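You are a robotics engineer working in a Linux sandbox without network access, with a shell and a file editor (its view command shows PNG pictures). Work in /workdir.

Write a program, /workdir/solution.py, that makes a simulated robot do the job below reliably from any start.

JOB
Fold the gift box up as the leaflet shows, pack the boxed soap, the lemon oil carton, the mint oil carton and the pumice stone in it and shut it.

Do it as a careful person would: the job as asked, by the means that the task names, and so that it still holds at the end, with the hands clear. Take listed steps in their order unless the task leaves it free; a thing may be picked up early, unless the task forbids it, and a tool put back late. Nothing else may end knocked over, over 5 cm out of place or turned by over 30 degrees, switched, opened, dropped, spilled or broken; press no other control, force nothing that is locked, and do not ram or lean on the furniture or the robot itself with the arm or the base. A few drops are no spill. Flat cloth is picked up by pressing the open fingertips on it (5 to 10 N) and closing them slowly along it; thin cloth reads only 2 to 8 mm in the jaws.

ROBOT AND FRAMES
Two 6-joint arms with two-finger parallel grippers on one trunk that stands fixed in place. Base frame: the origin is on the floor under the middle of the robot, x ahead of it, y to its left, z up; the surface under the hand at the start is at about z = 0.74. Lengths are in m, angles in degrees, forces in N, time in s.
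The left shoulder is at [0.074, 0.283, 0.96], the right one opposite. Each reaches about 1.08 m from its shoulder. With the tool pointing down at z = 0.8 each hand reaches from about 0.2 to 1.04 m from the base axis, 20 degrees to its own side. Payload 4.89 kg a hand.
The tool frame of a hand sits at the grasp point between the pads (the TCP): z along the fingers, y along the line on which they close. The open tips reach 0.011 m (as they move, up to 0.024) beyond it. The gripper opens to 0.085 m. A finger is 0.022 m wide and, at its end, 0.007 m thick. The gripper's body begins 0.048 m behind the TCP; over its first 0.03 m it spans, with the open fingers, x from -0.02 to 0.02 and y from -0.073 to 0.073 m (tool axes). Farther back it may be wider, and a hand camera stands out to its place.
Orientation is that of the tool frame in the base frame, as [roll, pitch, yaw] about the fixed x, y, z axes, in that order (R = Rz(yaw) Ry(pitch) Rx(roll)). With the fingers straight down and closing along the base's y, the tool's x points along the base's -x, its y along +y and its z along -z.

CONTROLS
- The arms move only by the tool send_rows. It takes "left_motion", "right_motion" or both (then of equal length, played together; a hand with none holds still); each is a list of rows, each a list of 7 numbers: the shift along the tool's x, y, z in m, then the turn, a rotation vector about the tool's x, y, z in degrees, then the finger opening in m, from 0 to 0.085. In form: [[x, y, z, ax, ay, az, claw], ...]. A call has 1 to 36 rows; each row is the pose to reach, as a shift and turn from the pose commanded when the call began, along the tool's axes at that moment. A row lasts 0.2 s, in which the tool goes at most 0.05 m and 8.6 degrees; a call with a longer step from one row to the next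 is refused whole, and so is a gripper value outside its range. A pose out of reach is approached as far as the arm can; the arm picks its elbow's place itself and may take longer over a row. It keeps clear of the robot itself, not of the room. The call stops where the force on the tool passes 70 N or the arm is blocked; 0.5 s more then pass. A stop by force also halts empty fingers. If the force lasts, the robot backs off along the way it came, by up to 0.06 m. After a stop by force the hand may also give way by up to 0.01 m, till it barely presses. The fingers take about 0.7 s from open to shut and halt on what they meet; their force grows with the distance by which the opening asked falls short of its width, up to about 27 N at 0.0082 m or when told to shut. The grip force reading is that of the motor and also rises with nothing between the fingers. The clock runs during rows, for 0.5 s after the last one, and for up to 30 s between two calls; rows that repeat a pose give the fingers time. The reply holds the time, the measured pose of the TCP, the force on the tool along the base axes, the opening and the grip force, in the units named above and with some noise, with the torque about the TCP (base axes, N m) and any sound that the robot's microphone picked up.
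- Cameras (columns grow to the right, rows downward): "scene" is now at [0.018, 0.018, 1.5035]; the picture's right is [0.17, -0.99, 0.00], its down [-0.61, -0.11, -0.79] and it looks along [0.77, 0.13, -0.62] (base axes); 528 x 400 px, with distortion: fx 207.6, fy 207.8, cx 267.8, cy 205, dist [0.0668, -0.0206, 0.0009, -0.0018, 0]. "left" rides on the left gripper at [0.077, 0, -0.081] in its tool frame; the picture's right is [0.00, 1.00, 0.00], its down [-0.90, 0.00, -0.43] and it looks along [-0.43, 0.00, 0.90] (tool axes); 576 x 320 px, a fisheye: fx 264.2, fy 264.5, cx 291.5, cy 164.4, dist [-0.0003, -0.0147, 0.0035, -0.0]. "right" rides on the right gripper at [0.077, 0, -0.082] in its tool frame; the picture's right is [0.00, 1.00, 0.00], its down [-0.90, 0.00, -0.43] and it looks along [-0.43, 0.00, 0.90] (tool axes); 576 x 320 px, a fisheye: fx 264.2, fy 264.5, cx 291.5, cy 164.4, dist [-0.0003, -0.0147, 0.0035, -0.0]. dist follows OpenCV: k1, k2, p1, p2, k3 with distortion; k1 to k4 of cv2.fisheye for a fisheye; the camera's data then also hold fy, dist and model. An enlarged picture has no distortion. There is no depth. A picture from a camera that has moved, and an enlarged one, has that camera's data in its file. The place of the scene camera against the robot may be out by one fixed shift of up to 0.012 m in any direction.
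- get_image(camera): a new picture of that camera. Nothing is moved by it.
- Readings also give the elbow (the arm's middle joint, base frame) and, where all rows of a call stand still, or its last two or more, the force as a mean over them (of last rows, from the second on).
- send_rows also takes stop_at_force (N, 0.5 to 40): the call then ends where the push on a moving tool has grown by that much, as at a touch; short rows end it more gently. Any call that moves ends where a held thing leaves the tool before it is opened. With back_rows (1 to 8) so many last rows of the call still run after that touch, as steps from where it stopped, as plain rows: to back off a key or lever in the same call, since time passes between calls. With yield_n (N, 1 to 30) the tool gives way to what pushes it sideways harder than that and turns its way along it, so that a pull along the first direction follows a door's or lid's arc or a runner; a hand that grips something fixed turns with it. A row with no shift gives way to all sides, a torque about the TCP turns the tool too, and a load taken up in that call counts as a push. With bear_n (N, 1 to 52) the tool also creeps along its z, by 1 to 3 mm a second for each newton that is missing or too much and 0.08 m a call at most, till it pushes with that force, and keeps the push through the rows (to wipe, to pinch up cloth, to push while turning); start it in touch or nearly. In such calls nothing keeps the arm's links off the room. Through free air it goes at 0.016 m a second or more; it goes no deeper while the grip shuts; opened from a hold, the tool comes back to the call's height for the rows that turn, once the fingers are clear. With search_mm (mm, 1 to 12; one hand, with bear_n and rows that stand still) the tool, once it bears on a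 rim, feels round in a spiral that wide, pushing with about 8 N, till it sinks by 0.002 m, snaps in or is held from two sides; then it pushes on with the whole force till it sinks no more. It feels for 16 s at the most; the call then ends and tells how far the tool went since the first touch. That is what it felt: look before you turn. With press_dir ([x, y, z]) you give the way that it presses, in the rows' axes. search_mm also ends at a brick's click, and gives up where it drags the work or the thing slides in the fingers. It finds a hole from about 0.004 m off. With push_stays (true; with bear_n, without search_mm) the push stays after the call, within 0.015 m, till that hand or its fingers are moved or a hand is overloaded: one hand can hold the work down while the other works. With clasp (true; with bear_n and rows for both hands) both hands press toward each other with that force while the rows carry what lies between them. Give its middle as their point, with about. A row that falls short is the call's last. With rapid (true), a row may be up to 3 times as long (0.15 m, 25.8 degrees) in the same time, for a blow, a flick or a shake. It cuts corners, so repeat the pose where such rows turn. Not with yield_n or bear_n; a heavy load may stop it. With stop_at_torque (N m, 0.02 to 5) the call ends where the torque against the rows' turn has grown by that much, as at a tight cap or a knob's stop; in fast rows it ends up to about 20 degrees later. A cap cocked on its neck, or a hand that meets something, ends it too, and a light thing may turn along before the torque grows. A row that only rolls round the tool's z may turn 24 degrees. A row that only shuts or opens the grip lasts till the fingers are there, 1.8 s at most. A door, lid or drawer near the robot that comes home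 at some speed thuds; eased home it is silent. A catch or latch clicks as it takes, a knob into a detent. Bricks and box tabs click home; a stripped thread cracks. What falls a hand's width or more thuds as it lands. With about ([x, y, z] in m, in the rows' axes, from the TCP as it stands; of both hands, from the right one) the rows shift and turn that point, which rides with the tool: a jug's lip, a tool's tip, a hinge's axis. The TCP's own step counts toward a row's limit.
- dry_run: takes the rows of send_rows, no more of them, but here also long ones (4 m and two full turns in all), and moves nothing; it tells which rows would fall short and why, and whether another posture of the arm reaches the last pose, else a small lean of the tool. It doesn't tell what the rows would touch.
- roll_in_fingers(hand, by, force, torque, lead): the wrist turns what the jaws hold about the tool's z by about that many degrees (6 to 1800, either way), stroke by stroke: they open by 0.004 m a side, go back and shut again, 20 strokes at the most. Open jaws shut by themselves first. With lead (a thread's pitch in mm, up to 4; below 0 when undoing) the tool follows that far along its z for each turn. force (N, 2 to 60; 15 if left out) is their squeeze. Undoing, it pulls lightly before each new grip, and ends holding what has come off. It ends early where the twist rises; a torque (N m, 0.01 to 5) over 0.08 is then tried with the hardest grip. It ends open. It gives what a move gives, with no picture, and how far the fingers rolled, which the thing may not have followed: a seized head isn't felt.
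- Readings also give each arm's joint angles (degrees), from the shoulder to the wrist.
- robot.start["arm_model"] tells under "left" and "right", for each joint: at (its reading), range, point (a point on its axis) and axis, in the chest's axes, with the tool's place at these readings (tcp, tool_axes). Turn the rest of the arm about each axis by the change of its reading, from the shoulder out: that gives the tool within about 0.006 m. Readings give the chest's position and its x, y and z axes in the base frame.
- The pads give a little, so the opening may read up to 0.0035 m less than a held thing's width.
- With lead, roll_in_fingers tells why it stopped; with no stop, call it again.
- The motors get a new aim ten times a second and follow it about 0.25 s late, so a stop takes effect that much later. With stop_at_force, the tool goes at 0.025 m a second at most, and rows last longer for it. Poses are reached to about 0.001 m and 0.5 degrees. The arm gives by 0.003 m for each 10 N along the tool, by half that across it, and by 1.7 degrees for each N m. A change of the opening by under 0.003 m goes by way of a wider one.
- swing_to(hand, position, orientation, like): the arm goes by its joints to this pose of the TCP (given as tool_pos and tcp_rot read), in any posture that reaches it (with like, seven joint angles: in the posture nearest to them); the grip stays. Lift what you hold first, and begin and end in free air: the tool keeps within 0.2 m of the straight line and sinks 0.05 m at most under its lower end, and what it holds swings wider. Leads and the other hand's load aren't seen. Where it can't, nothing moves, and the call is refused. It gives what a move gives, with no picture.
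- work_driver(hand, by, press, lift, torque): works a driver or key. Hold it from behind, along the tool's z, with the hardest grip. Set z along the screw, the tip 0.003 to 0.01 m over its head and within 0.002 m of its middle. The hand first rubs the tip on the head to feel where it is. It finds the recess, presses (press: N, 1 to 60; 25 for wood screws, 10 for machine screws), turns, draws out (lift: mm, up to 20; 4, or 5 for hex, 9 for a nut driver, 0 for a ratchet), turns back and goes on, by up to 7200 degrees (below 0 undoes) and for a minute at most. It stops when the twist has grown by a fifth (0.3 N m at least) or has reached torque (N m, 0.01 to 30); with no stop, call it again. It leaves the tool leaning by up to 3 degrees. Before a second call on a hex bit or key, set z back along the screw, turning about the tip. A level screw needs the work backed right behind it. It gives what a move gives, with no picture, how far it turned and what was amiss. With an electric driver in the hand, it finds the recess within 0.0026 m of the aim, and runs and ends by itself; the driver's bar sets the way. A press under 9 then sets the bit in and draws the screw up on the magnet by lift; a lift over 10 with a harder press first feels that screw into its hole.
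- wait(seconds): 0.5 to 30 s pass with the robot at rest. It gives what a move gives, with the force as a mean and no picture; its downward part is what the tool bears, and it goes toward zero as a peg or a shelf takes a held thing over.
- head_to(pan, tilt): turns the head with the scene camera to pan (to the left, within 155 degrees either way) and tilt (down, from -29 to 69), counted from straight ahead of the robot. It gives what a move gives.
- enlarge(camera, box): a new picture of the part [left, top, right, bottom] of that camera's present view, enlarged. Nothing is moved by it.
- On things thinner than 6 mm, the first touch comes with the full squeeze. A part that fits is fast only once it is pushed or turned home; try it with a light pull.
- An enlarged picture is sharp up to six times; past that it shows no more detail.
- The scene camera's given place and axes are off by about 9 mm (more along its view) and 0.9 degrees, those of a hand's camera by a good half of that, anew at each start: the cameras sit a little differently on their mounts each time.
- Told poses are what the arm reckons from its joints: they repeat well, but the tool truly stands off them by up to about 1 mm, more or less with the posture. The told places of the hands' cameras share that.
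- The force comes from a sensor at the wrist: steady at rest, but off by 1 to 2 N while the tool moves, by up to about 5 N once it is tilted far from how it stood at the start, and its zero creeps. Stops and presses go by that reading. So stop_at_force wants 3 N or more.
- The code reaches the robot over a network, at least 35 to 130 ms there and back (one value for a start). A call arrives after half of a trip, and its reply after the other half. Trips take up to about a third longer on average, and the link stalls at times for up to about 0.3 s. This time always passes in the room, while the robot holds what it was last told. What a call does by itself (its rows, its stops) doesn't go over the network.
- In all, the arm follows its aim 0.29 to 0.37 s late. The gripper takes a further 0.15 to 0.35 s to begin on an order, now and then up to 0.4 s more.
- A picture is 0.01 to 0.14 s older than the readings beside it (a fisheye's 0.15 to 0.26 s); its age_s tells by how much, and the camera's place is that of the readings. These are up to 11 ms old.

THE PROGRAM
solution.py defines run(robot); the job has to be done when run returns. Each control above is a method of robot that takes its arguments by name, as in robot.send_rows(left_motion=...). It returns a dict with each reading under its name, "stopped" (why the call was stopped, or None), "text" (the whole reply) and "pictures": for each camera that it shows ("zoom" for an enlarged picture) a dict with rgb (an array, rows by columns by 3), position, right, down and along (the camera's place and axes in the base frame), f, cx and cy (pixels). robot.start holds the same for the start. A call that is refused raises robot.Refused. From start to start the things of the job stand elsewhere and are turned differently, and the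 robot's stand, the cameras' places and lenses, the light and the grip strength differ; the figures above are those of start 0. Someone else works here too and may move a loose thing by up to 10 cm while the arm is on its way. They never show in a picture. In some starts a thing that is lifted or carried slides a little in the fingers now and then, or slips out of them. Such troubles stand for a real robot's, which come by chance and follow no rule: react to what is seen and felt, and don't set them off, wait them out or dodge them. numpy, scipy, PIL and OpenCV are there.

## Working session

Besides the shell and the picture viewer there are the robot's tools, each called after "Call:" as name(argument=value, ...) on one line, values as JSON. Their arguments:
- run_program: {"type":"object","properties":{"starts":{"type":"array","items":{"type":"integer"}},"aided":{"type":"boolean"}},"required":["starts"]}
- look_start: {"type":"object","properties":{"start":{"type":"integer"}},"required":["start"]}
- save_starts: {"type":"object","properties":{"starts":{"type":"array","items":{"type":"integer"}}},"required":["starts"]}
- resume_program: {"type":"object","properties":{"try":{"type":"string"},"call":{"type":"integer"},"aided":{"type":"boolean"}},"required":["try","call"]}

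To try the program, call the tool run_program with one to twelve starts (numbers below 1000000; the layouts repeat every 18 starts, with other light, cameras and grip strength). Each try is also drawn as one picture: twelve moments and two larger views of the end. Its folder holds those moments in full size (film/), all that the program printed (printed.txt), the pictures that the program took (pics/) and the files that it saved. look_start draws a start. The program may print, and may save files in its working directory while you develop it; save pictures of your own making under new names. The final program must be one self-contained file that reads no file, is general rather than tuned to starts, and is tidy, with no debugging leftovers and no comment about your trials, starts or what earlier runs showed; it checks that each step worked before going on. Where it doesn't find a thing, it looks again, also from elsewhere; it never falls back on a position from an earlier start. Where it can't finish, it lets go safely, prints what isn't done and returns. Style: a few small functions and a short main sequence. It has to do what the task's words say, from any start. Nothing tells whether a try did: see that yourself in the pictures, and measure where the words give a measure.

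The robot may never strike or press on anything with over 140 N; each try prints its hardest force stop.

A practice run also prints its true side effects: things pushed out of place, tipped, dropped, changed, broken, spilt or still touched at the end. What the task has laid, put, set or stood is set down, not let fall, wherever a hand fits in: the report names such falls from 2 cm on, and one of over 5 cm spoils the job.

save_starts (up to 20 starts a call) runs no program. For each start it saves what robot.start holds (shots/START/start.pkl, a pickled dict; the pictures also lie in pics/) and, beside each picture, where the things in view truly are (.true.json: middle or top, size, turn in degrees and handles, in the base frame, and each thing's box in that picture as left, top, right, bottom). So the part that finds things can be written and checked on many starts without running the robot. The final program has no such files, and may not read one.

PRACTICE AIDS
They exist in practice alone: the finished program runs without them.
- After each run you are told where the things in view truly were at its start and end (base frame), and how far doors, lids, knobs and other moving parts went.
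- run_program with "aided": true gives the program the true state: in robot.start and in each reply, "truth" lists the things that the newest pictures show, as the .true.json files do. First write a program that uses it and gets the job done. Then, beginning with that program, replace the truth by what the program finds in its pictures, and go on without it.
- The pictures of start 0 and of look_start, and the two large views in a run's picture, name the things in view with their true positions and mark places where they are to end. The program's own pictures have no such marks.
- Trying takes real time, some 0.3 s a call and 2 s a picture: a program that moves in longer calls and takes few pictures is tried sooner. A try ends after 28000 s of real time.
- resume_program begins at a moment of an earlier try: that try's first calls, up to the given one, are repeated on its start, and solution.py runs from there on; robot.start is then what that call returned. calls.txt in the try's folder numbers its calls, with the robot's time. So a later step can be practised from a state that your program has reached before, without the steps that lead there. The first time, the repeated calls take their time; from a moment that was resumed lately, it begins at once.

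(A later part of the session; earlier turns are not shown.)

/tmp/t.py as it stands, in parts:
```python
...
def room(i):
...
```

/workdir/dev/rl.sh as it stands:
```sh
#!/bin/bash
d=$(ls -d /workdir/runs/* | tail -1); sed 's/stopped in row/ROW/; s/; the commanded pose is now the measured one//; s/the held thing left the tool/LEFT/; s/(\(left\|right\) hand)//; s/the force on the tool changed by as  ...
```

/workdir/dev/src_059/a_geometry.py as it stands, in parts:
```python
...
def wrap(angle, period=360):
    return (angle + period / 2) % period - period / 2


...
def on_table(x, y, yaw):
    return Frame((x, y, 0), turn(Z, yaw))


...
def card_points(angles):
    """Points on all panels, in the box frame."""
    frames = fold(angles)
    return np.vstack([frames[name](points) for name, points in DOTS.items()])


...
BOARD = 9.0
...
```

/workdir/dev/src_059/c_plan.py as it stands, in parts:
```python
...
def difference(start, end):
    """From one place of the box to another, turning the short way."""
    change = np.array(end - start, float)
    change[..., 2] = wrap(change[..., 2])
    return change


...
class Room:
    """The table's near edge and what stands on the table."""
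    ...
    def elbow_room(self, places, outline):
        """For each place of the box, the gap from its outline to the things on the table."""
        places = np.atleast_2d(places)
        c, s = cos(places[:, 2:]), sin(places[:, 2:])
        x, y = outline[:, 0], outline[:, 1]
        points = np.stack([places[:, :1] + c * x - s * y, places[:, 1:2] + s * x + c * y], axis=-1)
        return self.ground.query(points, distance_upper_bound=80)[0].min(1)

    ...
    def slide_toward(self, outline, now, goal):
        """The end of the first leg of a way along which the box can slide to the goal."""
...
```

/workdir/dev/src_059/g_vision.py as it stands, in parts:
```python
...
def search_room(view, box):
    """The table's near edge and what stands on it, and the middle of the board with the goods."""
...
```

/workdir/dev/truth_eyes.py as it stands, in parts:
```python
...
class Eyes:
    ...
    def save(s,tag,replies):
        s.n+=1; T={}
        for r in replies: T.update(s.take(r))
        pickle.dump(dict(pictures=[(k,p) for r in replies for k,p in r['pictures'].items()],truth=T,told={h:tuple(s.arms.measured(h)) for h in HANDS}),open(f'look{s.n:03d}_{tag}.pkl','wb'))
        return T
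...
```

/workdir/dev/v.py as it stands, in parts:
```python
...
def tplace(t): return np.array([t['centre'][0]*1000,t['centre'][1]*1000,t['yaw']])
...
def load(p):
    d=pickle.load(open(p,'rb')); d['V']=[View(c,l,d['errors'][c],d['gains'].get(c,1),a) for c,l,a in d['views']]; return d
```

```bash
cd /workdir; dev/rl.sh 1 150 | tail -42
```

```text
#16 37s n5 l -9.3 -5.4 7.3 w0.0 F -2.2 -1.7 13.1   ls=0 lfe=0 lbe=0 box 1.1 -1.3 0.0
#17 41s n17 r -156.3 -0.3 88.3 w40.9 F -0.0 -0.1 0.4   ls=0 lfe=-0 lbe=0 box 1.1 -1.3 0.0
#18 44s n4 r -154.9 -1.3 6.1 w40.9 F 0.2 0.6 0.6   ls=0 lfe=-0 lbe=0 box 1.1 -1.3 0.0
#19 45s n4 r -154.7 -0.6 0.7 w40.9 F -0.3 0.1 0.5 ROW 4 : TOUCH =0 lfe=-0 lbe=0 box 1.1 -1.3 0.0
#20 46s n1 r -155.8 -1.0 1.7 w40.9 F 0.2 -0.2 0.4   ls=0 lfe=-0 lbe=0 box 1.1 -1.3 0.0
#21 48s n11 r -145.9 -1.1 1.3 w40.9 F -0.3 0.5 0.0 ROW 9 : TOUCH =0 lfe=-0 lbe=0 box 1.1 -1.3 0.0
#22 51s n10 r -142.5 0.6 5.4 w40.9 F -7.2 0.1 -0.3   ls=9 lfe=0 lbe=0 box 3.4 -1.3 0.0
#23 54s n11 r -118.8 0.5 25.3 w41.2 F -5.7 0.9 -0.2   ls=56 lfe=0 lbe=0 box 4.3 -1.7 0.0
###  11 5
#24 57s n12 r -73.7 0.2 21.6 w41.2 F -2.6 0.6 5.7   ls=136 lfe=-2 lbe=-2 box 4.3 -1.7 0.0
#25 63s n25 r -70.0 0.3 17.8 w41.2 F -6.9 -0.2 7.0   ls=144 lfe=-22 lbe=-22 box 4.3 -1.7 0.0
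#26 65s n6 r -117.0 -0.6 21.1 w40.9 F 0.7 -0.2 -0.2   ls=83 lfe=-7 lbe=-7 box 4.3 -1.7 0.0
#27 68s n10 r -118.2 -0.3 25.6 w40.9 F -0.1 -0.1 -1.1   ls=83 lfe=-7 lbe=-7 box 4.3 -1.7 0.0
###  11 14
#28 71s n12 r -73.5 -0.3 19.8 w40.9 F -3.3 0.3 3.6   ls=138 lfe=-9 lbe=-9 box 4.3 -1.7 0.0
#29 78s n35 r -70.3 -0.1 16.1 w41.2 F -8.5 -0.5 6.2   ls=146 lfe=-28 lbe=-28 box 4.3 -1.7 0.0
#31 88s n6 r -116.8 -0.0 22.3 w40.9 F 0.4 0.2 -0.1   ls=87 lfe=-13 lbe=-13 box 4.3 -1.7 0.0
#32 91s n10 r -117.6 0.6 25.4 w40.9 F 0.2 0.2 -0.6   ls=87 lfe=-13 lbe=-13 box 4.3 -1.7 0.0
###  15 7
#33 94s n12 r -73.2 0.1 19.3 w41.2 F -2.2 1.0 3.1   ls=139 lfe=-13 lbe=-13 box 4.3 -1.7 0.0
#34 102s n35 r -67.6 0.2 11.6 w41.5 F -10.9 -0.2 8.4   ls=156 lfe=-62 lbe=-62 box 4.3 -1.7 0.0
#35 104s n6 r -115.3 -0.4 20.9 w40.9 F 0.4 0.0 -0.4   ls=92 lfe=-31 lbe=-31 box 4.3 -1.7 0.0
#36 106s n10 r -118.1 -0.1 25.1 w40.9 F 0.2 0.0 -0.7   ls=92 lfe=-31 lbe=-31 box 4.3 -1.7 0.0
###  15 14
#37 109s n12 r -72.8 0.0 19.1 w40.9 F -0.6 -0.1 2.2   ls=140 lfe=-31 lbe=-31 box 4.3 -1.7 0.0
#38 117s n35 r -67.4 0.2 11.6 w41.5 F -10.2 -0.9 8.6   ls=156 lfe=-63 lbe=-63 box 4.3 -1.7 0.0
#40 126s n6 r -115.1 -0.4 20.7 w40.9 F 0.5 0.3 0.1   ls=93 lfe=-35 lbe=-35 box 5.2 -2.1 0.0
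#41 129s n10 r -117.8 -0.2 25.2 w40.9 F 0.0 -0.4 -0.5   ls=93 lfe=-35 lbe=-35 box 5.2 -2.1 0.0
###  20 7
#42 132s n12 r -73.0 -0.0 18.8 w40.9 F -0.9 1.0 2.8   ls=140 lfe=-35 lbe=-35 box 5.2 -2.1 0.0
#43 140s n35 r -66.9 0.3 11.0 w41.8 F -13.4 -1.8 12.4   ls=157 lfe=-66 lbe=-66 box 5.2 -2.1 0.0
#44 141s n6 r -78.9 -0.4 19.5 w40.9 F -1.5 -0.3 -0.1 ROW 4 : LEFT  ls=131 lfe=-37 lbe=-37 box 5.2 -2.1 0.0
#45 143s n3 r -117.3 -0.4 25.2 w40.9 F -0.1 0.3 -0.1   ls=94 lfe=-37 lbe=-37 box 5.2 -2.1 0.0
#46 145s n10 r -117.2 -0.4 25.1 w40.9 F 0.2 0.3 -0.2   ls=94 lfe=-37 lbe=-37 box 5.2 -2.1 0.0
###  26 7
#47 148s n12 r -72.2 0.1 18.4 w40.9 F -1.4 -0.6 2.2   ls=141 lfe=-37 lbe=-37 box 5.2 -2.1 0.0
#48 156s n35 r -63.6 1.9 11.0 w42.5 F -16.6 -1.3 16.5   ls=158 lfe=-71 lbe=-71 box 6.5 -1.7 0.0
#49 157s n6 r -75.4 -1.8 14.4 w43.7 F -1.8 -0.1 1.3 ROW 4 : LEFT  ls=141 lfe=-40 lbe=-40 box 6.5 -1.7 0.0
#50 159s n3 r -117.6 -0.4 25.0 w40.9 F 0.8 -0.6 -0.4   ls=94 lfe=-40 lbe=-40 box 6.5 -1.7 0.0
#51 162s n10 r -117.6 -0.2 25.0 w40.9 F 1.0 -0.5 -0.3   ls=94 lfe=-40 lbe=-40 box 6.5 -1.7 0.0
#52 163s n3 r -128.6 0.3 78.2 w40.9 F -0.0 0.1 -0.7   ls=94 lfe=-40 lbe=-40 box 5.6 -1.2 0.0
#54 184s n1 r -128.8 0.4 79.5 w40.9 F 0.4 0.0 -0.2   ls=94 lfe=-40 lbe=-40 box 5.6 -1.2 0.0
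```

```bash
cd /workdir; cat > /tmp/b.py <<'EOF'
import pickle,glob,sys,numpy as np
for run in sys.argv[1:]:
    print(run); last=None
    for f in sorted(glob.glob(f'runs/{run}/*_look.pkl')+glob.glob(f'runs/{run}/*_cal.pkl')):
        d=pickle.load(open(f,'rb')); t=d['truth'].get('goods board')
        cur=t and (np.round(np.array(t['centre'][:2])*1000).tolist(),t['yaw'])
        if cur!=last: print('  ',f.split('/')[-1],np.round(d['box']),cur)
        last=cur
EOF
python3 /tmp/b.py 060_start21 060_start34 059_start34 059_start52; grep -E 'slide|goal|^==|look #|room' runs/060_start21/log.txt | cut -c1-120 | tail -22; echo;  grep -E 'slide|goal|^==|look #|room' runs/060_start34/log.txt | cut -c1-120 | head -36; cat src/c_plan.py
```

```text
060_start21
   011_cal.pkl [834. 258.  27.] ([854.0, -91.0], 157.0)
   187_look.pkl [921. 174.  90.] ([923.0, -99.0], 132.0)
060_start34
   011_cal.pkl [896. 226. 102.] ([850.0, -129.0], -42.0)
   084_look.pkl [754. 181.  62.] ([850.0, -130.0], -42.0)
   133_look.pkl [658. 221.   0.] ([815.0, -141.0], -29.0)
059_start34
   011_cal.pkl [896. 226. 103.] ([850.0, -129.0], -42.0)
   060_look.pkl [774. 190.  69.] ([850.0, -130.0], -42.0)
   114_look.pkl [661. 222.   0.] ([822.0, -139.0], -32.0)
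059_start52
   011_cal.pkl [832. 237. 104.] ([850.0, -129.0], -42.0)
   133_look.pkl [662. 225.  -0.] ([818.0, -140.0], -30.0)
  look #41 at 764.2 275.5 -105.1 err 4.2 -0.5 -0.1 fit 0.96 ls=82/83
== #41 real 236 cpu 20 fold the right side 20 right 0 4.9 -8.4 to 120 lean 28
  look #60 at 766.6 276.5 -104.8 err 4.6 -0.5 0.2 fit 0.97 ls=82/83 rs=83/83
== #60 real 320 cpu 21 fold the right front ear 17 right 0 4.9 23.6 to 120 lean 28
  look #75 at 768.7 276.7 -104.8 err 4.7 -1.3 0.2 fit 0.97 ls=82/83 rs=83/82 rfe=81/86
== #75 real 408 cpu 22 fold the right back ear 10 left 0 -39.1 -17.9 to -60 lean 42
  look #91 at 763.5 274.6 -104.5 err 4.5 -1.4 -0.5 fit 0.97 ls=82/83 rs=83/83 rfe=81/86 rbe=87/83
== #91 real 501 cpu 23 fold the left front ear 20 left 0 25.3 -0.0 to -0 lean 28
  look #106 at 763.0 272.9 -104.4 err 4.0 -1.1 -0.4 fit 0.99 ls=82/82 lfe=87/87 rs=83/83 rfe=81/85 rbe=87/83
== #106 real 575 cpu 25 fold the left back ear 20 left 0 25.3 -0.0 to -0 lean 28
  look #121 at 763.1 271.2 -104.3 err 4.1 -0.8 -0.3 fit 0.99 ls=82/83 lfe=87/87 lbe=84/83 rs=83/83 rfe=81/85 rbe=87/83
== #121 real 642 cpu 26 fold the front 20 left 0 25.3 -0.0 to -0 lean 28
  look #139 at 764.2 268.0 -104.4 err 4.2 -2.0 -0.4 fit 0.97 fro=41/40 ls=82/83 lfe=87/87 lbe=84/83 rs=83/82 rfe=81/86 r
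  goal cpu 31 779.3 175.0 -60.0 [23.]
  slide right 92.5 0.0 31.1 toward 779.3 175.0 -60.0 to 779.3 175.0 -60.0
  look #149 at 779.1 171.8 -60.4 err 4.1 -0.2 -0.4 fit 0.90 fro=41/40 ls=82/83 lfe=87/87 lbe=84/83 rs=83/84 rfe=81/86 rb
== #149 real 739 cpu 33 roll the inner wall in 23 right 0 4.1 24.9 to 120 lean 42
  look #176 at 782.1 176.2 -60.9 err 3.1 -0.8 0.1 fit 0.99 fro=88/89 rim=87/85 inn=93/94 ls=90/89 lfe=87/90 lbe=84/83 rs
  goal cpu 39 919.3 175.0 90.0 [25. 25. 25.]
  slide left 92.5 0.0 31.1 toward 919.3 175.0 90.0 to 919.3 175.0 90.0
  look #187 at 921.4 174.4 89.6 err 1.4 -0.6 -0.4 fit 0.94 fro=88/89 rim=87/85 inn=93/94 ls=90/89 lfe=87/90 lbe=84/82 rs
== #187 real 899 cpu 42 fold the left wing 27 right 0 -9.7 180.0 to -0 lean 28

  room 0 581 3720
  goal cpu 16 660.6 225.0 0.0 [20. 20. 20. 16. 20. 20. 20. 20. 20.]
  slide left -112.0 0.0 2.7 toward 660.6 225.0 0.0 to 767.6 219.0 58.0
  look #24 at 786.0 206.6 79.6 err -3.0 -0.4 -0.4 fit 0.98 
  slide left 112.0 0.0 2.7 toward 660.6 225.0 0.0 to 715.1 217.0 34.6
  look #36 at 776.7 196.4 73.1 err -3.3 -0.6 0.1 fit 0.99 
  slide left 112.0 0.0 2.7 toward 660.6 225.0 0.0 to 705.2 214.0 28.1
  look #48 at 766.7 189.5 68.2 err -3.3 -0.5 0.2 fit 1.00 
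  slide left 112.0 0.0 2.7 toward 660.6 225.0 0.0 to 696.7 212.9 23.2
  look #60 at 755.9 181.4 62.5 err -3.1 0.4 -0.5 fit 1.00 
  slide left 112.0 0.0 2.7 toward 660.6 225.0 0.0 to 687.3 212.8 17.5
  look #72 at 754.2 180.8 61.5 err -3.8 0.8 -0.5 fit 1.00 
  slide left 112.0 0.0 2.7 toward 660.6 225.0 0.0 to 685.8 213.1 16.5
  look #84 at 754.4 180.5 61.6 err -3.6 0.5 -0.4 fit 1.00 
== #84 real 361 cpu 35 fold the left side 30 right 0 -9.7 -0.0 to -0 lean 28
  look #103 at 756.9 182.9 61.5 err -3.1 -0.1 -0.5 fit 0.98 ls=85/83
== #103 real 451 cpu 36 fold the right side 6 left 0 4.9 -8.4 to 120 lean 28
  look #122 at 755.2 182.5 61.5 err -3.8 -0.5 -0.5 fit 0.92 ls=85/83 rs=83/84
  goal cpu 53 660.6 225.0 0.0 [20. 16. 20. 20. 20. 20. 20.]
  slide right -92.5 0.0 33.0 toward 660.6 225.0 0.0 to 660.6 225.0 0.0
  look #133 at 658.1 221.5 0.1 err -1.9 0.5 0.1 fit 0.86 ls=85/84 rs=83/84
== #133 real 628 cpu 56 fold the right front ear 17 left 0 -26.8 -0.0 to 180 lean 42
  look #149 at 652.7 221.4 -0.1 err -2.3 0.4 -0.1 fit 0.96 ls=85/83 rs=83/84 rfe=84/82
== #149 real 713 cpu 57 fold the right back ear 12 left 0 4.9 8.4 to -120 lean 28
  look #164 at 652.1 219.9 -0.2 err -1.9 -0.1 -0.2 fit 0.95 ls=85/83 rs=83/84 rfe=84/82 rbe=84/83
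== #164 real 787 cpu 59 fold the left front ear 11 right 0 -4.9 -8.4 to 60 lean 28
  look #179 at 653.2 221.0 -0.2 err -1.8 -0.0 -0.2 fit 0.97 ls=85/82 lfe=87/85 rs=83/84 rfe=84/82 rbe=84/83
== #179 real 850 cpu 60 fold the left back ear 12 left 0 0.0 -15.3 to -90 lean 28
  look #194 at 653.7 218.2 -0.2 err -2.3 0.2 -0.2 fit 0.97 ls=85/83 lfe=87/85 lbe=84/86 rs=83/84 rfe=84/82 rbe=84/83
== #194 real 917 cpu 61 fold the front 13 right 0 -8.4 -4.9 to 30 lean 28
  look #212 at 655.3 218.6 -0.2 err -1.7 -0.4 -0.2 fit 0.93 fro=43/41 ls=85/83 lfe=87/85 lbe=84/86 rs=83/82 rfe=84/82 rb
== #212 real 983 cpu 63 roll the inner wall in 14 right 0 -4.1 24.9 to 60 lean 42
  look #239 at 657.7 222.1 0.0 err -2.3 0.1 0.0 fit 0.98 fro=88/89 rim=86/84 inn=93/95 ls=92/89 lfe=87/90 lbe=84/86 rs=8
== #239 real 1098 cpu 66 fold the left wing 17 left 0 0.0 163.2 to -90 lean 42


# ---------------------------------------------------------------- planning

# One step of the job.  `leads` and `helpers` list the ways the two hands can do it, each as a
# stack of key poses; `support` are the points of the box that have to rest on the table.
Step = namedtuple("Step", "name action check result leads helpers support hands")
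Choice = namedtuple("Choice", "margin hand lead helper")
NO_CHOICE = Choice(-np.inf, None, None, None)
AMPLE = 30.0


def other(hand):
    return HANDS[1 - HANDS.index(hand)]


def nearer(point):
    return min(HANDS, key=lambda hand: np.linalg.norm(point - SHOULDER[hand]))


def both_ways(keys):
    """A path as it is and with the fingers swapped."""
    return [stack(keys), stack([flipped(at) for at in keys])]


def gaps(balls, points):
    """How far each ball is from the nearest of the points in a tree."""
    return points.query(balls, distance_upper_bound=160)[0] - BALL_RADII[:balls.shape[-2]]


def gap_between(balls, others):
    """The least gap from one hand's balls, in all their poses, to each set of the other's."""
    first, second = balls.reshape(-1, 3), others.reshape(-1, 3)
    apart = np.sqrt(np.maximum(np.sum(second ** 2, 1)[:, None] + np.sum(first ** 2, 1) - 2 * second @ first.T, 0))
    apart = (apart - np.resize(BALL_RADII, len(first))).min(1) - np.resize(BALL_RADII, len(second))
    return apart.reshape(len(others), -1).min(1)


def holds(spots, shapes):
    """Poses in which a hand can press on one of the spots, clear of the card in all these shapes."""
    poses = [edge_pose(spot, down(toward, lean), 0, (FINGER_HALF, 0, 0))
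             for lean in (28, 14, 42) for spot in spots for toward in range(0, 360, 30)]
    poses = stack([way for at in poses for way in (at, flipped(at))])
    card = np.vstack([card_points(shape) for shape in shapes])
    clear = gaps(posture("left", poses).balls[:, :14], cKDTree(card[card[:, 2] > spots[0][2] + 5])).min(1) > 2
    return pick(poses, (clear, None))


def difference(start, end):
    """From one place of the box to another, turning the short way."""
    change = np.array(end - start, float)
    change[..., 2] = wrap(change[..., 2])
    return change


def effort(start, end):
    return np.linalg.norm(difference(start, end) / [100, 100, 30], axis=-1)


class Room:
    """The table's near edge and what stands on the table."""

    def __init__(self, normal, offset, obstacles):
        self.normal, self.offset = np.array([*normal, 0.0]), offset
        self.obstacles, self.tall = cKDTree(obstacles), obstacles[obstacles[:, 2] > 50]
        self.ground = cKDTree(obstacles[obstacles[:, 2] == 0, :2])

    def depth(self, points):
        """How far points lie behind the table's edge."""
        return points @ self.normal - self.offset

    def freedom(self, hand, poses, obstacles=None):
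        """For paths of key poses: the least margin to the arm's limits and the room, and the balls."""
        slack, roll, balls = posture(hand, poses)
        margin = np.minimum(slack - 12, 2 * (171 - abs(roll))).min(-1)
        margin[np.ptp(roll, axis=-1) > 150] = -np.inf
        margin[(balls[..., 4:, 2] - BALL_RADII[4:]).min((-1, -2)) < 2] = -np.inf
        open_ways = margin > 0
        if open_ways.any():
            apart = gaps(balls[open_ways], self.obstacles if obstacles is None else obstacles)
            margin[open_ways] = np.minimum(margin[open_ways], apart.min((-1, -2)))
        return np.minimum(margin, AMPLE), balls

    def choose(self, step, box):
        """The hands and the variants that do a step with most to spare."""
        best, footing = NO_CHOICE, self.depth(box(step.support)).min() + 20
        for hand in step.hands if footing > 0 else ():
            margins, balls = self.freedom(hand, carried(box, step.leads))
            margins = np.minimum(margins, footing)
            if margins.max() <= max(best.margin, 0):
                continue
            if step.helpers is None:
                best = Choice(margins.max(), hand, margins.argmax(), None)
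                continue
            spare, helper_balls = self.freedom(other(hand), carried(box, step.helpers))
            for lead in np.flatnonzero(margins > 0):
                ways = np.flatnonzero(spare > max(best.margin, 0))
                if margins[lead] > best.margin and len(ways):
                    apart = gap_between(balls[lead], helper_balls[ways])
                    total = np.minimum(np.minimum(spare[ways], apart), margins[lead])
                    if total.max() > best.margin:
                        best = Choice(total.max(), hand, lead, ways[total.argmax()])
        return best

    def places(self, outline):
        """Places and turns for the box, all over the free near part of the table."""
        along = np.cross(Z, self.normal)
        spots = [self.normal * (self.offset + depth) + along * shift
                 for depth in range(80, 260, 20) for shift in range(-500, 501, 25)]
        places = np.array([(*spot[:2], yaw) for spot in spots for yaw in range(-180, 180, 15)
                           if all(np.hypot(*(spot - SHOULDER[hand])[:2]) < 1120 for hand in HANDS)])
        return places[self.elbow_room(places, outline) > 20]

    def elbow_room(self, places, outline):
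        """For each place of the box, the gap from its outline to the things on the table."""
        places = np.atleast_2d(places)
        c, s = cos(places[:, 2:]), sin(places[:, 2:])
        x, y = outline[:, 0], outline[:, 1]
        points = np.stack([places[:, :1] + c * x - s * y, places[:, 1:2] + s * x + c * y], axis=-1)
        return self.ground.query(points, distance_upper_bound=80)[0].min(1)

    def margins(self, steps, place, needed):
        """The margins of as many steps in a row as can be done at a place."""
        margins = (self.choose(step, on_table(*place)).margin for step in steps)
        return list(itertools.takewhile(lambda margin: margin >= needed, margins))

    def work_place(self, steps, outline, now):
        """The place where most steps in a row can be done, and their margins there."""
        places = self.places(outline)
        best = (0, -np.inf, None, [])
        for place in places[np.argsort(effort(now, places))]:
            needed = best[1] + effort(now, place)
            if not best[0] or self.margins(steps[best[0]:][:1], place, 10) or (
                    needed < AMPLE and self.margins(steps[best[0] - 1:][:1], place, needed)):
                margins = self.margins(steps, place, 10)
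                score = (len(margins), min(margins, default=-np.inf) - effort(now, place))
                if score > best[:2]:
                    best = (*score, place, margins)
        if not best[0]:
            raise Trouble("there is no place within reach for it")
        return best[2:]

    def slide_toward(self, outline, now, goal):
        """The end of the first leg of a way along which the box can slide to the goal."""
        needed = min(15, self.elbow_room(now, outline)[0] - 2)
        places = self.places(outline)
        places = places[effort(now, places) > 0.3]
        for via in [goal, *places[np.argsort(effort(now, places) + effort(places, goal))]]:
            way = [start + part * difference(start, end) for start, end in ((now, via), (via, goal))
                   for part in np.linspace(0, 1, 12)]
            if self.elbow_room(way, outline).min() >= needed:
                return via
        raise Trouble("there is no room to slide the box")
```

```bash
cd /workdir; cat dev/v.py; sed -n '/^def search_room/,/^def [a-z_]*(/p' src/g_vision.py; cat > /tmp/m.py <<'EOF'
exec(open('/workdir/dev/v.py').read())
import pickle,sys
from PIL import Image, ImageDraw
im=Image.new('RGB',(1500,750),'white'); d=ImageDraw.Draw(im)
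for k,(st,lk,now,goal) in enumerate((('060_start21/149_state.pkl','060_start21/176_look.pkl',(782,176,-61),(919,175,90)),('060_start34/103_state.pkl','060_start34/122_look.pkl',(755,182,61.5),(660,225,0)))):
    S=pickle.load(open('runs/'+st,'rb')); L=pickle.load(open('runs/'+lk,'rb')); room=Room(*S['room'])
    px=lambda p:(k*750+375-(p[1]-80)*0.9,740-(p[0]-450)*0.9)
    for p in room.ground.data: d.point(px(p),fill='red')
    t=L['truth']['goods board']; print(t)
    f=on_table(t['centre'][0]*1000,t['centre'][1]*1000,t['yaw']); s=np.array(t['size'])*500
    d.polygon([px(f((a*s[0],b*s[1],0))) for a,b in ((1,1),(1,-1),(-1,-1),(-1,1))],outline='blue')
    out=card_points(L['shape']); now=np.array(now,float); goal=np.array(goal,float)
    way=[now+p*difference(now,goal) for p in np.linspace(0,1,12)]; print(room.elbow_room(way,out).round(), room.slide_toward(out,now,goal))
    for i,w in enumerate(way):
        for p in on_table(*w)(out): d.point(px(p),fill=(0,20*i,0))
im.save('/tmp/m.png')
EOF
python3 /tmp/m.py
```

```text
import os; os.environ['OMP_NUM_THREADS']='1'; os.environ['OPENBLAS_NUM_THREADS']='1'
import glob,pickle,json,time,sys
for f in sorted(glob.glob('/workdir/src/*.py')): exec(compile(open(f).read(),f,'exec'))
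from PIL import Image
np.set_printoptions(precision=1,suppress=True,linewidth=170)
def shot(i):
    s=pickle.load(open(f'/workdir/shots/{i}/start.pkl','rb'))
    T={t['name']:t for c in ('scene','left','right') for t in json.load(open(f'/workdir/shots/{i}/pics/000_{c}.true.json'))['things']}
    class R: start=s
    return s,T,Arms(R)
def tplace(t): return np.array([t['centre'][0]*1000,t['centre'][1]*1000,t['yaw']])
def sheet(ims,nc,path='/workdir/dev/o.png',scale=1):
    ims=[cv2.resize(np.uint8(np.clip(m,0,255)),None,fx=scale,fy=scale,interpolation=cv2.INTER_AREA if scale<1 else cv2.INTER_NEAREST) for m in ims]
    h=max(m.shape[0] for m in ims); w=max(m.shape[1] for m in ims); W=Image.new('RGB',(w*nc,h*((len(ims)+nc-1)//nc)))
    for i,m in enumerate(ims): W.paste(Image.fromarray(m),(w*(i%nc),h*(i//nc)))
    W.save(path)
def load(p):
    d=pickle.load(open(p,'rb')); d['V']=[View(c,l,d['errors'][c],d['gains'].get(c,1),a) for c,l,a in d['views']]; return d
def search_room(view, box):
    """The table's near edge and what stands on it, and the middle of the board with the goods."""
    rgb, clear, points = view.plan_view(box.origin, 900, 5)
    blank = sample(np.float32(view.silhouette(box, FLAT)), view.project(points.reshape(-1, 3))).reshape(clear.shape) > 0
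    wood = blobs(morph(is_wood(rgb) & clear, cv2.MORPH_OPEN, 2) | blank)[0] & ~blank
    corners = cv2.boxPoints(cv2.minAreaRect(np.float32(points[wood][:, :2])))
    normal = max(unit(corners - np.roll(corners, 1, axis=0)), key=lambda side: side @ box.origin[:2])
    # The table's front face shows as a strip before its edge.
    offset = np.percentile(points[wood][:, :2] @ normal, 0.3) + 20
    table = cv2.fillConvexPoly(np.zeros(wood.shape, np.uint8), np.int32((corners - points[0, 0, :2]) / 5), 1)
    covered = morph(table, cv2.MORPH_ERODE, 10) & clear & ~is_wood(rgb) & ~morph(blank, cv2.MORPH_DILATE, 2)
    obstacles, board = [], None
    for blob in blobs(morph(morph(covered, cv2.MORPH_OPEN, 2), cv2.MORPH_CLOSE, 6)):
        if board is None and np.sum(is_good(rgb, "boxed soap")[blob]) > 20:
            blob = ndimage.binary_fill_holes(blob)
            board, heights = points[blob].mean(0), [0, BOARD]
        else:
            blob, heights = blob & ~morph(blob, cv2.MORPH_ERODE, 2), range(0, 301, 20)
        obstacles += [points[::2, ::2][blob[::2, ::2]] + Z * height for height in heights]
    if board is None:
        raise Trouble("the board with the goods is not in sight")
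    return Room(normal, offset, np.vstack(obstacles)), board + Z * BOARD


def filled(mask):
{'name': 'goods board', 'centre': [0.854, -0.091, 0.744], 'size': [0.22, 0.24, 0.009], 'yaw': 157.0, 'tilt': 0, 'foot_top_z': [0.74, 0.749]}
[38. 17. 21. 39. 52. 54. 33. 20. 23. 38. 48. 33.] [919. 175.  90.]
{'name': 'goods board', 'centre': [0.85, -0.13, 0.744], 'size': [0.22, 0.24, 0.009], 'yaw': -42.0, 'tilt': 0, 'foot_top_z': [0.74, 0.749]}
[ 5. 11. 25. 40. 53. 64. 67. 70. 72. 76. inf inf] [660. 225.   0.]
```

View /tmp/m.png

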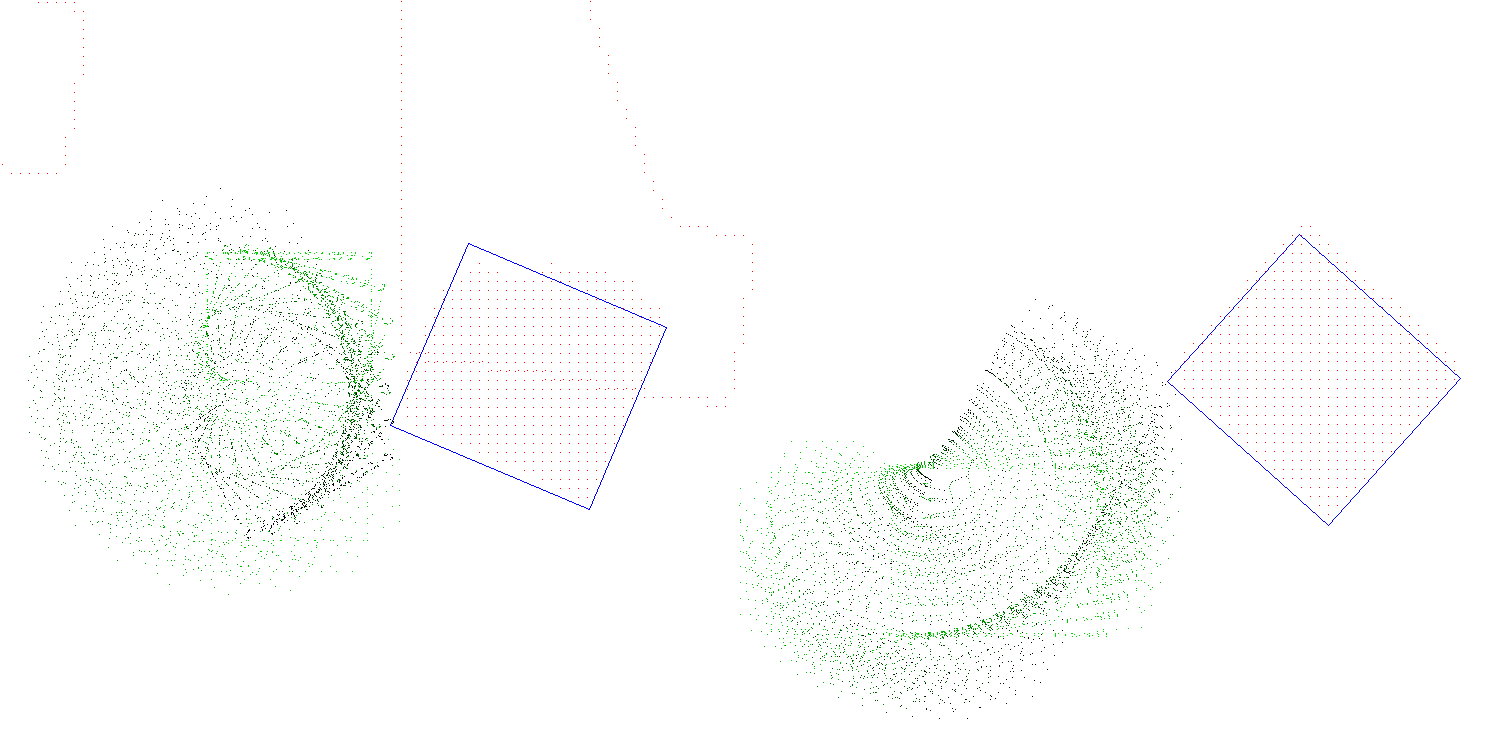

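```bash
cd /workdir; ls -t dev/*.py | head -24; ls /tmp/*.py; cat > /tmp/m2.py <<'EOF'
exec(open('/workdir/dev/v.py').read())
for p in sorted(glob.glob('runs/059_*/*_cal.pkl')+glob.glob('runs/060_*/*_cal.pkl')+glob.glob('runs/051_*/*_cal.pkl')):
    d=load(p); t=d['truth'].get('goods board')
    try: room,board=search_room(d['V'][-1],on_table(*tplace(d['truth']['gift box'])))
    except Trouble as e: print(p,e); continue
    pts=room.obstacles.data; pts=pts[pts[:,2]==BOARD][:,:2]
    r=cv2.minAreaRect(np.float32(pts)); c=cv2.boxPoints(r)
    f=on_table(*tplace(t)); tc=f(np.array([(a*110,b*120,0) for a,b in ((1,1),(1,-1),(-1,-1),(-1,1))]))[:,:2]
    out=[-cv2.pointPolygonTest(c,(float(x),float(y)),True) for x,y in tc]
    near=np.argmax(tc[:,1])
    print(p[5:16],t['size'],np.round(r[1]),'yaw err %.0f'%wrap(r[2]-t['yaw'],90),'true corners outside by',np.round(out),'near corner err',np.round(c[np.argmin(np.linalg.norm(c-tc[near],axis=1))]-tc[near]))
EOF
python3 /tmp/m2.py
```

```text
dev/x_side.py
dev/opt.py
dev/names.py
dev/x_roll.py
dev/x_cont.py
dev/resume.py
dev/trace.py
dev/goods_eval.py
dev/ed.py
dev/v.py
dev/truth_eyes.py
dev/m_close_ok.py
dev/m3.py
dev/ops3.py
dev/ops4.py
dev/lib1.py
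dev/m2.py
dev/m1.py
dev/ops1.py
dev/ops2.py
dev/lay.py
dev/sheet.py
dev/geo.py
dev/cam.py
/tmp/a.py
/tmp/b.py
/tmp/c051.py
/tmp/e.py
/tmp/f_new.py
/tmp/g.py
/tmp/g1.py
/tmp/g2.py
/tmp/g3.py
/tmp/g4.py
/tmp/g5.py
/tmp/g6.py
/tmp/m.py
/tmp/s1.py
/tmp/s2.py
/tmp/state.py
/tmp/t.py
/tmp/t1.py
/tmp/t2.py
/tmp/t3.py
/tmp/t4.py
/tmp/t5.py
051_start18 [0.22, 0.24, 0.009] [247. 241.] yaw err 0 true corners outside by [15. 14. -1. -0.] near corner err [41.  5.]
051_start20 [0.22, 0.24, 0.009] [260. 220.] yaw err 2 true corners outside by [ 4. -5.  5. 10.] near corner err [ 2. -3.]
051_start21 [0.22, 0.24, 0.009] [244. 239.] yaw err -0 true corners outside by [10. 10. -6.  2.] near corner err [12.  2.]
051_start22 [0.22, 0.24, 0.009] [224. 252.] yaw err 0 true corners outside by [  6.  11.   9. -10.] near corner err [13.  3.]
051_start23 [0.22, 0.24, 0.009] [228. 259.] yaw err -3 true corners outside by [12. -3. -5.  6.] near corner err [17.  7.]
051_start24 [0.22, 0.24, 0.009] [253. 225.] yaw err 0 true corners outside by [12.  2. -6. 13.] near corner err [24.  6.]
051_start25 [0.22, 0.24, 0.009] [224. 244.] yaw err -1 true corners outside by [ 0.  7.  9. -4.] near corner err [12.  1.]
051_start26 [0.22, 0.24, 0.009] [253. 225.] yaw err -1 true corners outside by [ 8.  4. -9.  6.] near corner err [21.  3.]
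051_start27 [0.22, 0.24, 0.009] [332. 311.] yaw err -12 true corners outside by [-56. -39.   4.  -7.] near corner err [ 2. 57.]
051_start29 [0.22, 0.24, 0.009] [251. 223.] yaw err 1 true corners outside by [ 6. -2. -0.  9.] near corner err [16.  7.]
051_start30 [0.22, 0.24, 0.009] [255. 226.] yaw err 1 true corners outside by [ 7. -1. -4. 11.] near corner err [20.  6.]
051_start31 [0.22, 0.24, 0.009] [225. 248.] yaw err -1 true corners outside by [-4. 12. 15. -1.] near corner err [15.  3.]
059_start19 [0.22, 0.24, 0.009] [245. 228.] yaw err -0 true corners outside by [-3. -1.  6.  7.] near corner err [7. 3.]
059_start28 [0.22, 0.24, 0.009] [244. 224.] yaw err -0 true corners outside by [-0. -3.  5.  6.] near corner err [6. 1.]
059_start32 [0.22, 0.24, 0.009] [224. 252.] yaw err -0 true corners outside by [  7. -10.   6.   9.] near corner err [13.  2.]
059_start33 [0.22, 0.24, 0.009] [230. 240.] yaw err -1 true corners outside by [ 9. 13.  2. -2.] near corner err [23. -2.]
059_start34 [0.22, 0.24, 0.009] [247. 229.] yaw err 0 true corners outside by [-10.   3.   8.   8.] near corner err [12.  2.]
059_start35 [0.22, 0.24, 0.009] [222. 246.] yaw err 0 true corners outside by [ 2.  7.  7. -4.] near corner err [7. 1.]
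059_start39 [0.22, 0.24, 0.009] [249. 230.] yaw err 1 true corners outside by [ 10.   5. -12.   3.] near corner err [8. 5.]
059_start49 [0.22, 0.24, 0.009] [225. 244.] yaw err -1 true corners outside by [-5.  8. 13.  0.] near corner err [14.  5.]
059_start50 [0.22, 0.24, 0.009] [226. 248.] yaw err -1 true corners outside by [ 5. -9.  3.  6.] near corner err [12.  4.]
059_start51 [0.22, 0.24, 0.009] [240. 240.] yaw err -1 true corners outside by [ 9. 13.  2. -2.] near corner err [33. -2.]
059_start52 [0.22, 0.24, 0.009] [242. 223.] yaw err 0 true corners outside by [-9.  7. 10.  7.] near corner err [10.  1.]
059_start53 [0.22, 0.24, 0.009] [226. 248.] yaw err 0 true corners outside by [ 3.  8.  7. -9.] near corner err [10.  6.]
060_start21 [0.22, 0.24, 0.009] [244. 239.] yaw err -0 true corners outside by [10. 10. -6.  2.] near corner err [12.  2.]
060_start28 [0.22, 0.24, 0.009] [243. 224.] yaw err -0 true corners outside by [-0. -3.  5.  6.] near corner err [6. 1.]
060_start31 [0.22, 0.24, 0.009] [224. 248.] yaw err -1 true corners outside by [-4. 12. 15. -1.] near corner err [15.  3.]
060_start34 [0.22, 0.24, 0.009] [247. 229.] yaw err -0 true corners outside by [-9.  2.  7.  7.] near corner err [12.  3.]
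060_start35 [0.22, 0.24, 0.009] [222. 247.] yaw err 0 true corners outside by [ 2.  6.  6. -4.] near corner err [7. 1.]
060_start36 [0.22, 0.24, 0.009] [236. 247.] yaw err 0 true corners outside by [ 8.  7. -3. -4.] near corner err [23.  5.]
060_start37 [0.22, 0.24, 0.009] [242. 222.] yaw err -0 true corners outside by [-1. -1.  9. 10.] near corner err [10. -0.]
060_start38 [0.22, 0.24, 0.009] [220. 260.] yaw err 2 true corners outside by [ 4. -5.  5. 10.] near corner err [ 2. -3.]
060_start39 [0.22, 0.24, 0.009] [246. 235.] yaw err -0 true corners outside by [10. 10. -8.  3.] near corner err [13.  4.]
060_start49 [0.22, 0.24, 0.009] [225. 244.] yaw err -1 true corners outside by [-5.  8. 13.  0.] near corner err [14.  5.]
060_start50 [0.22, 0.24, 0.009] [226. 249.] yaw err -1 true corners outside by [  4. -10.   3.   6.] near corner err [11.  5.]
060_start53 [0.22, 0.24, 0.009] [226. 248.] yaw err 0 true corners outside by [ 3.  8.  7. -9.] near corner err [10.  6.]
```

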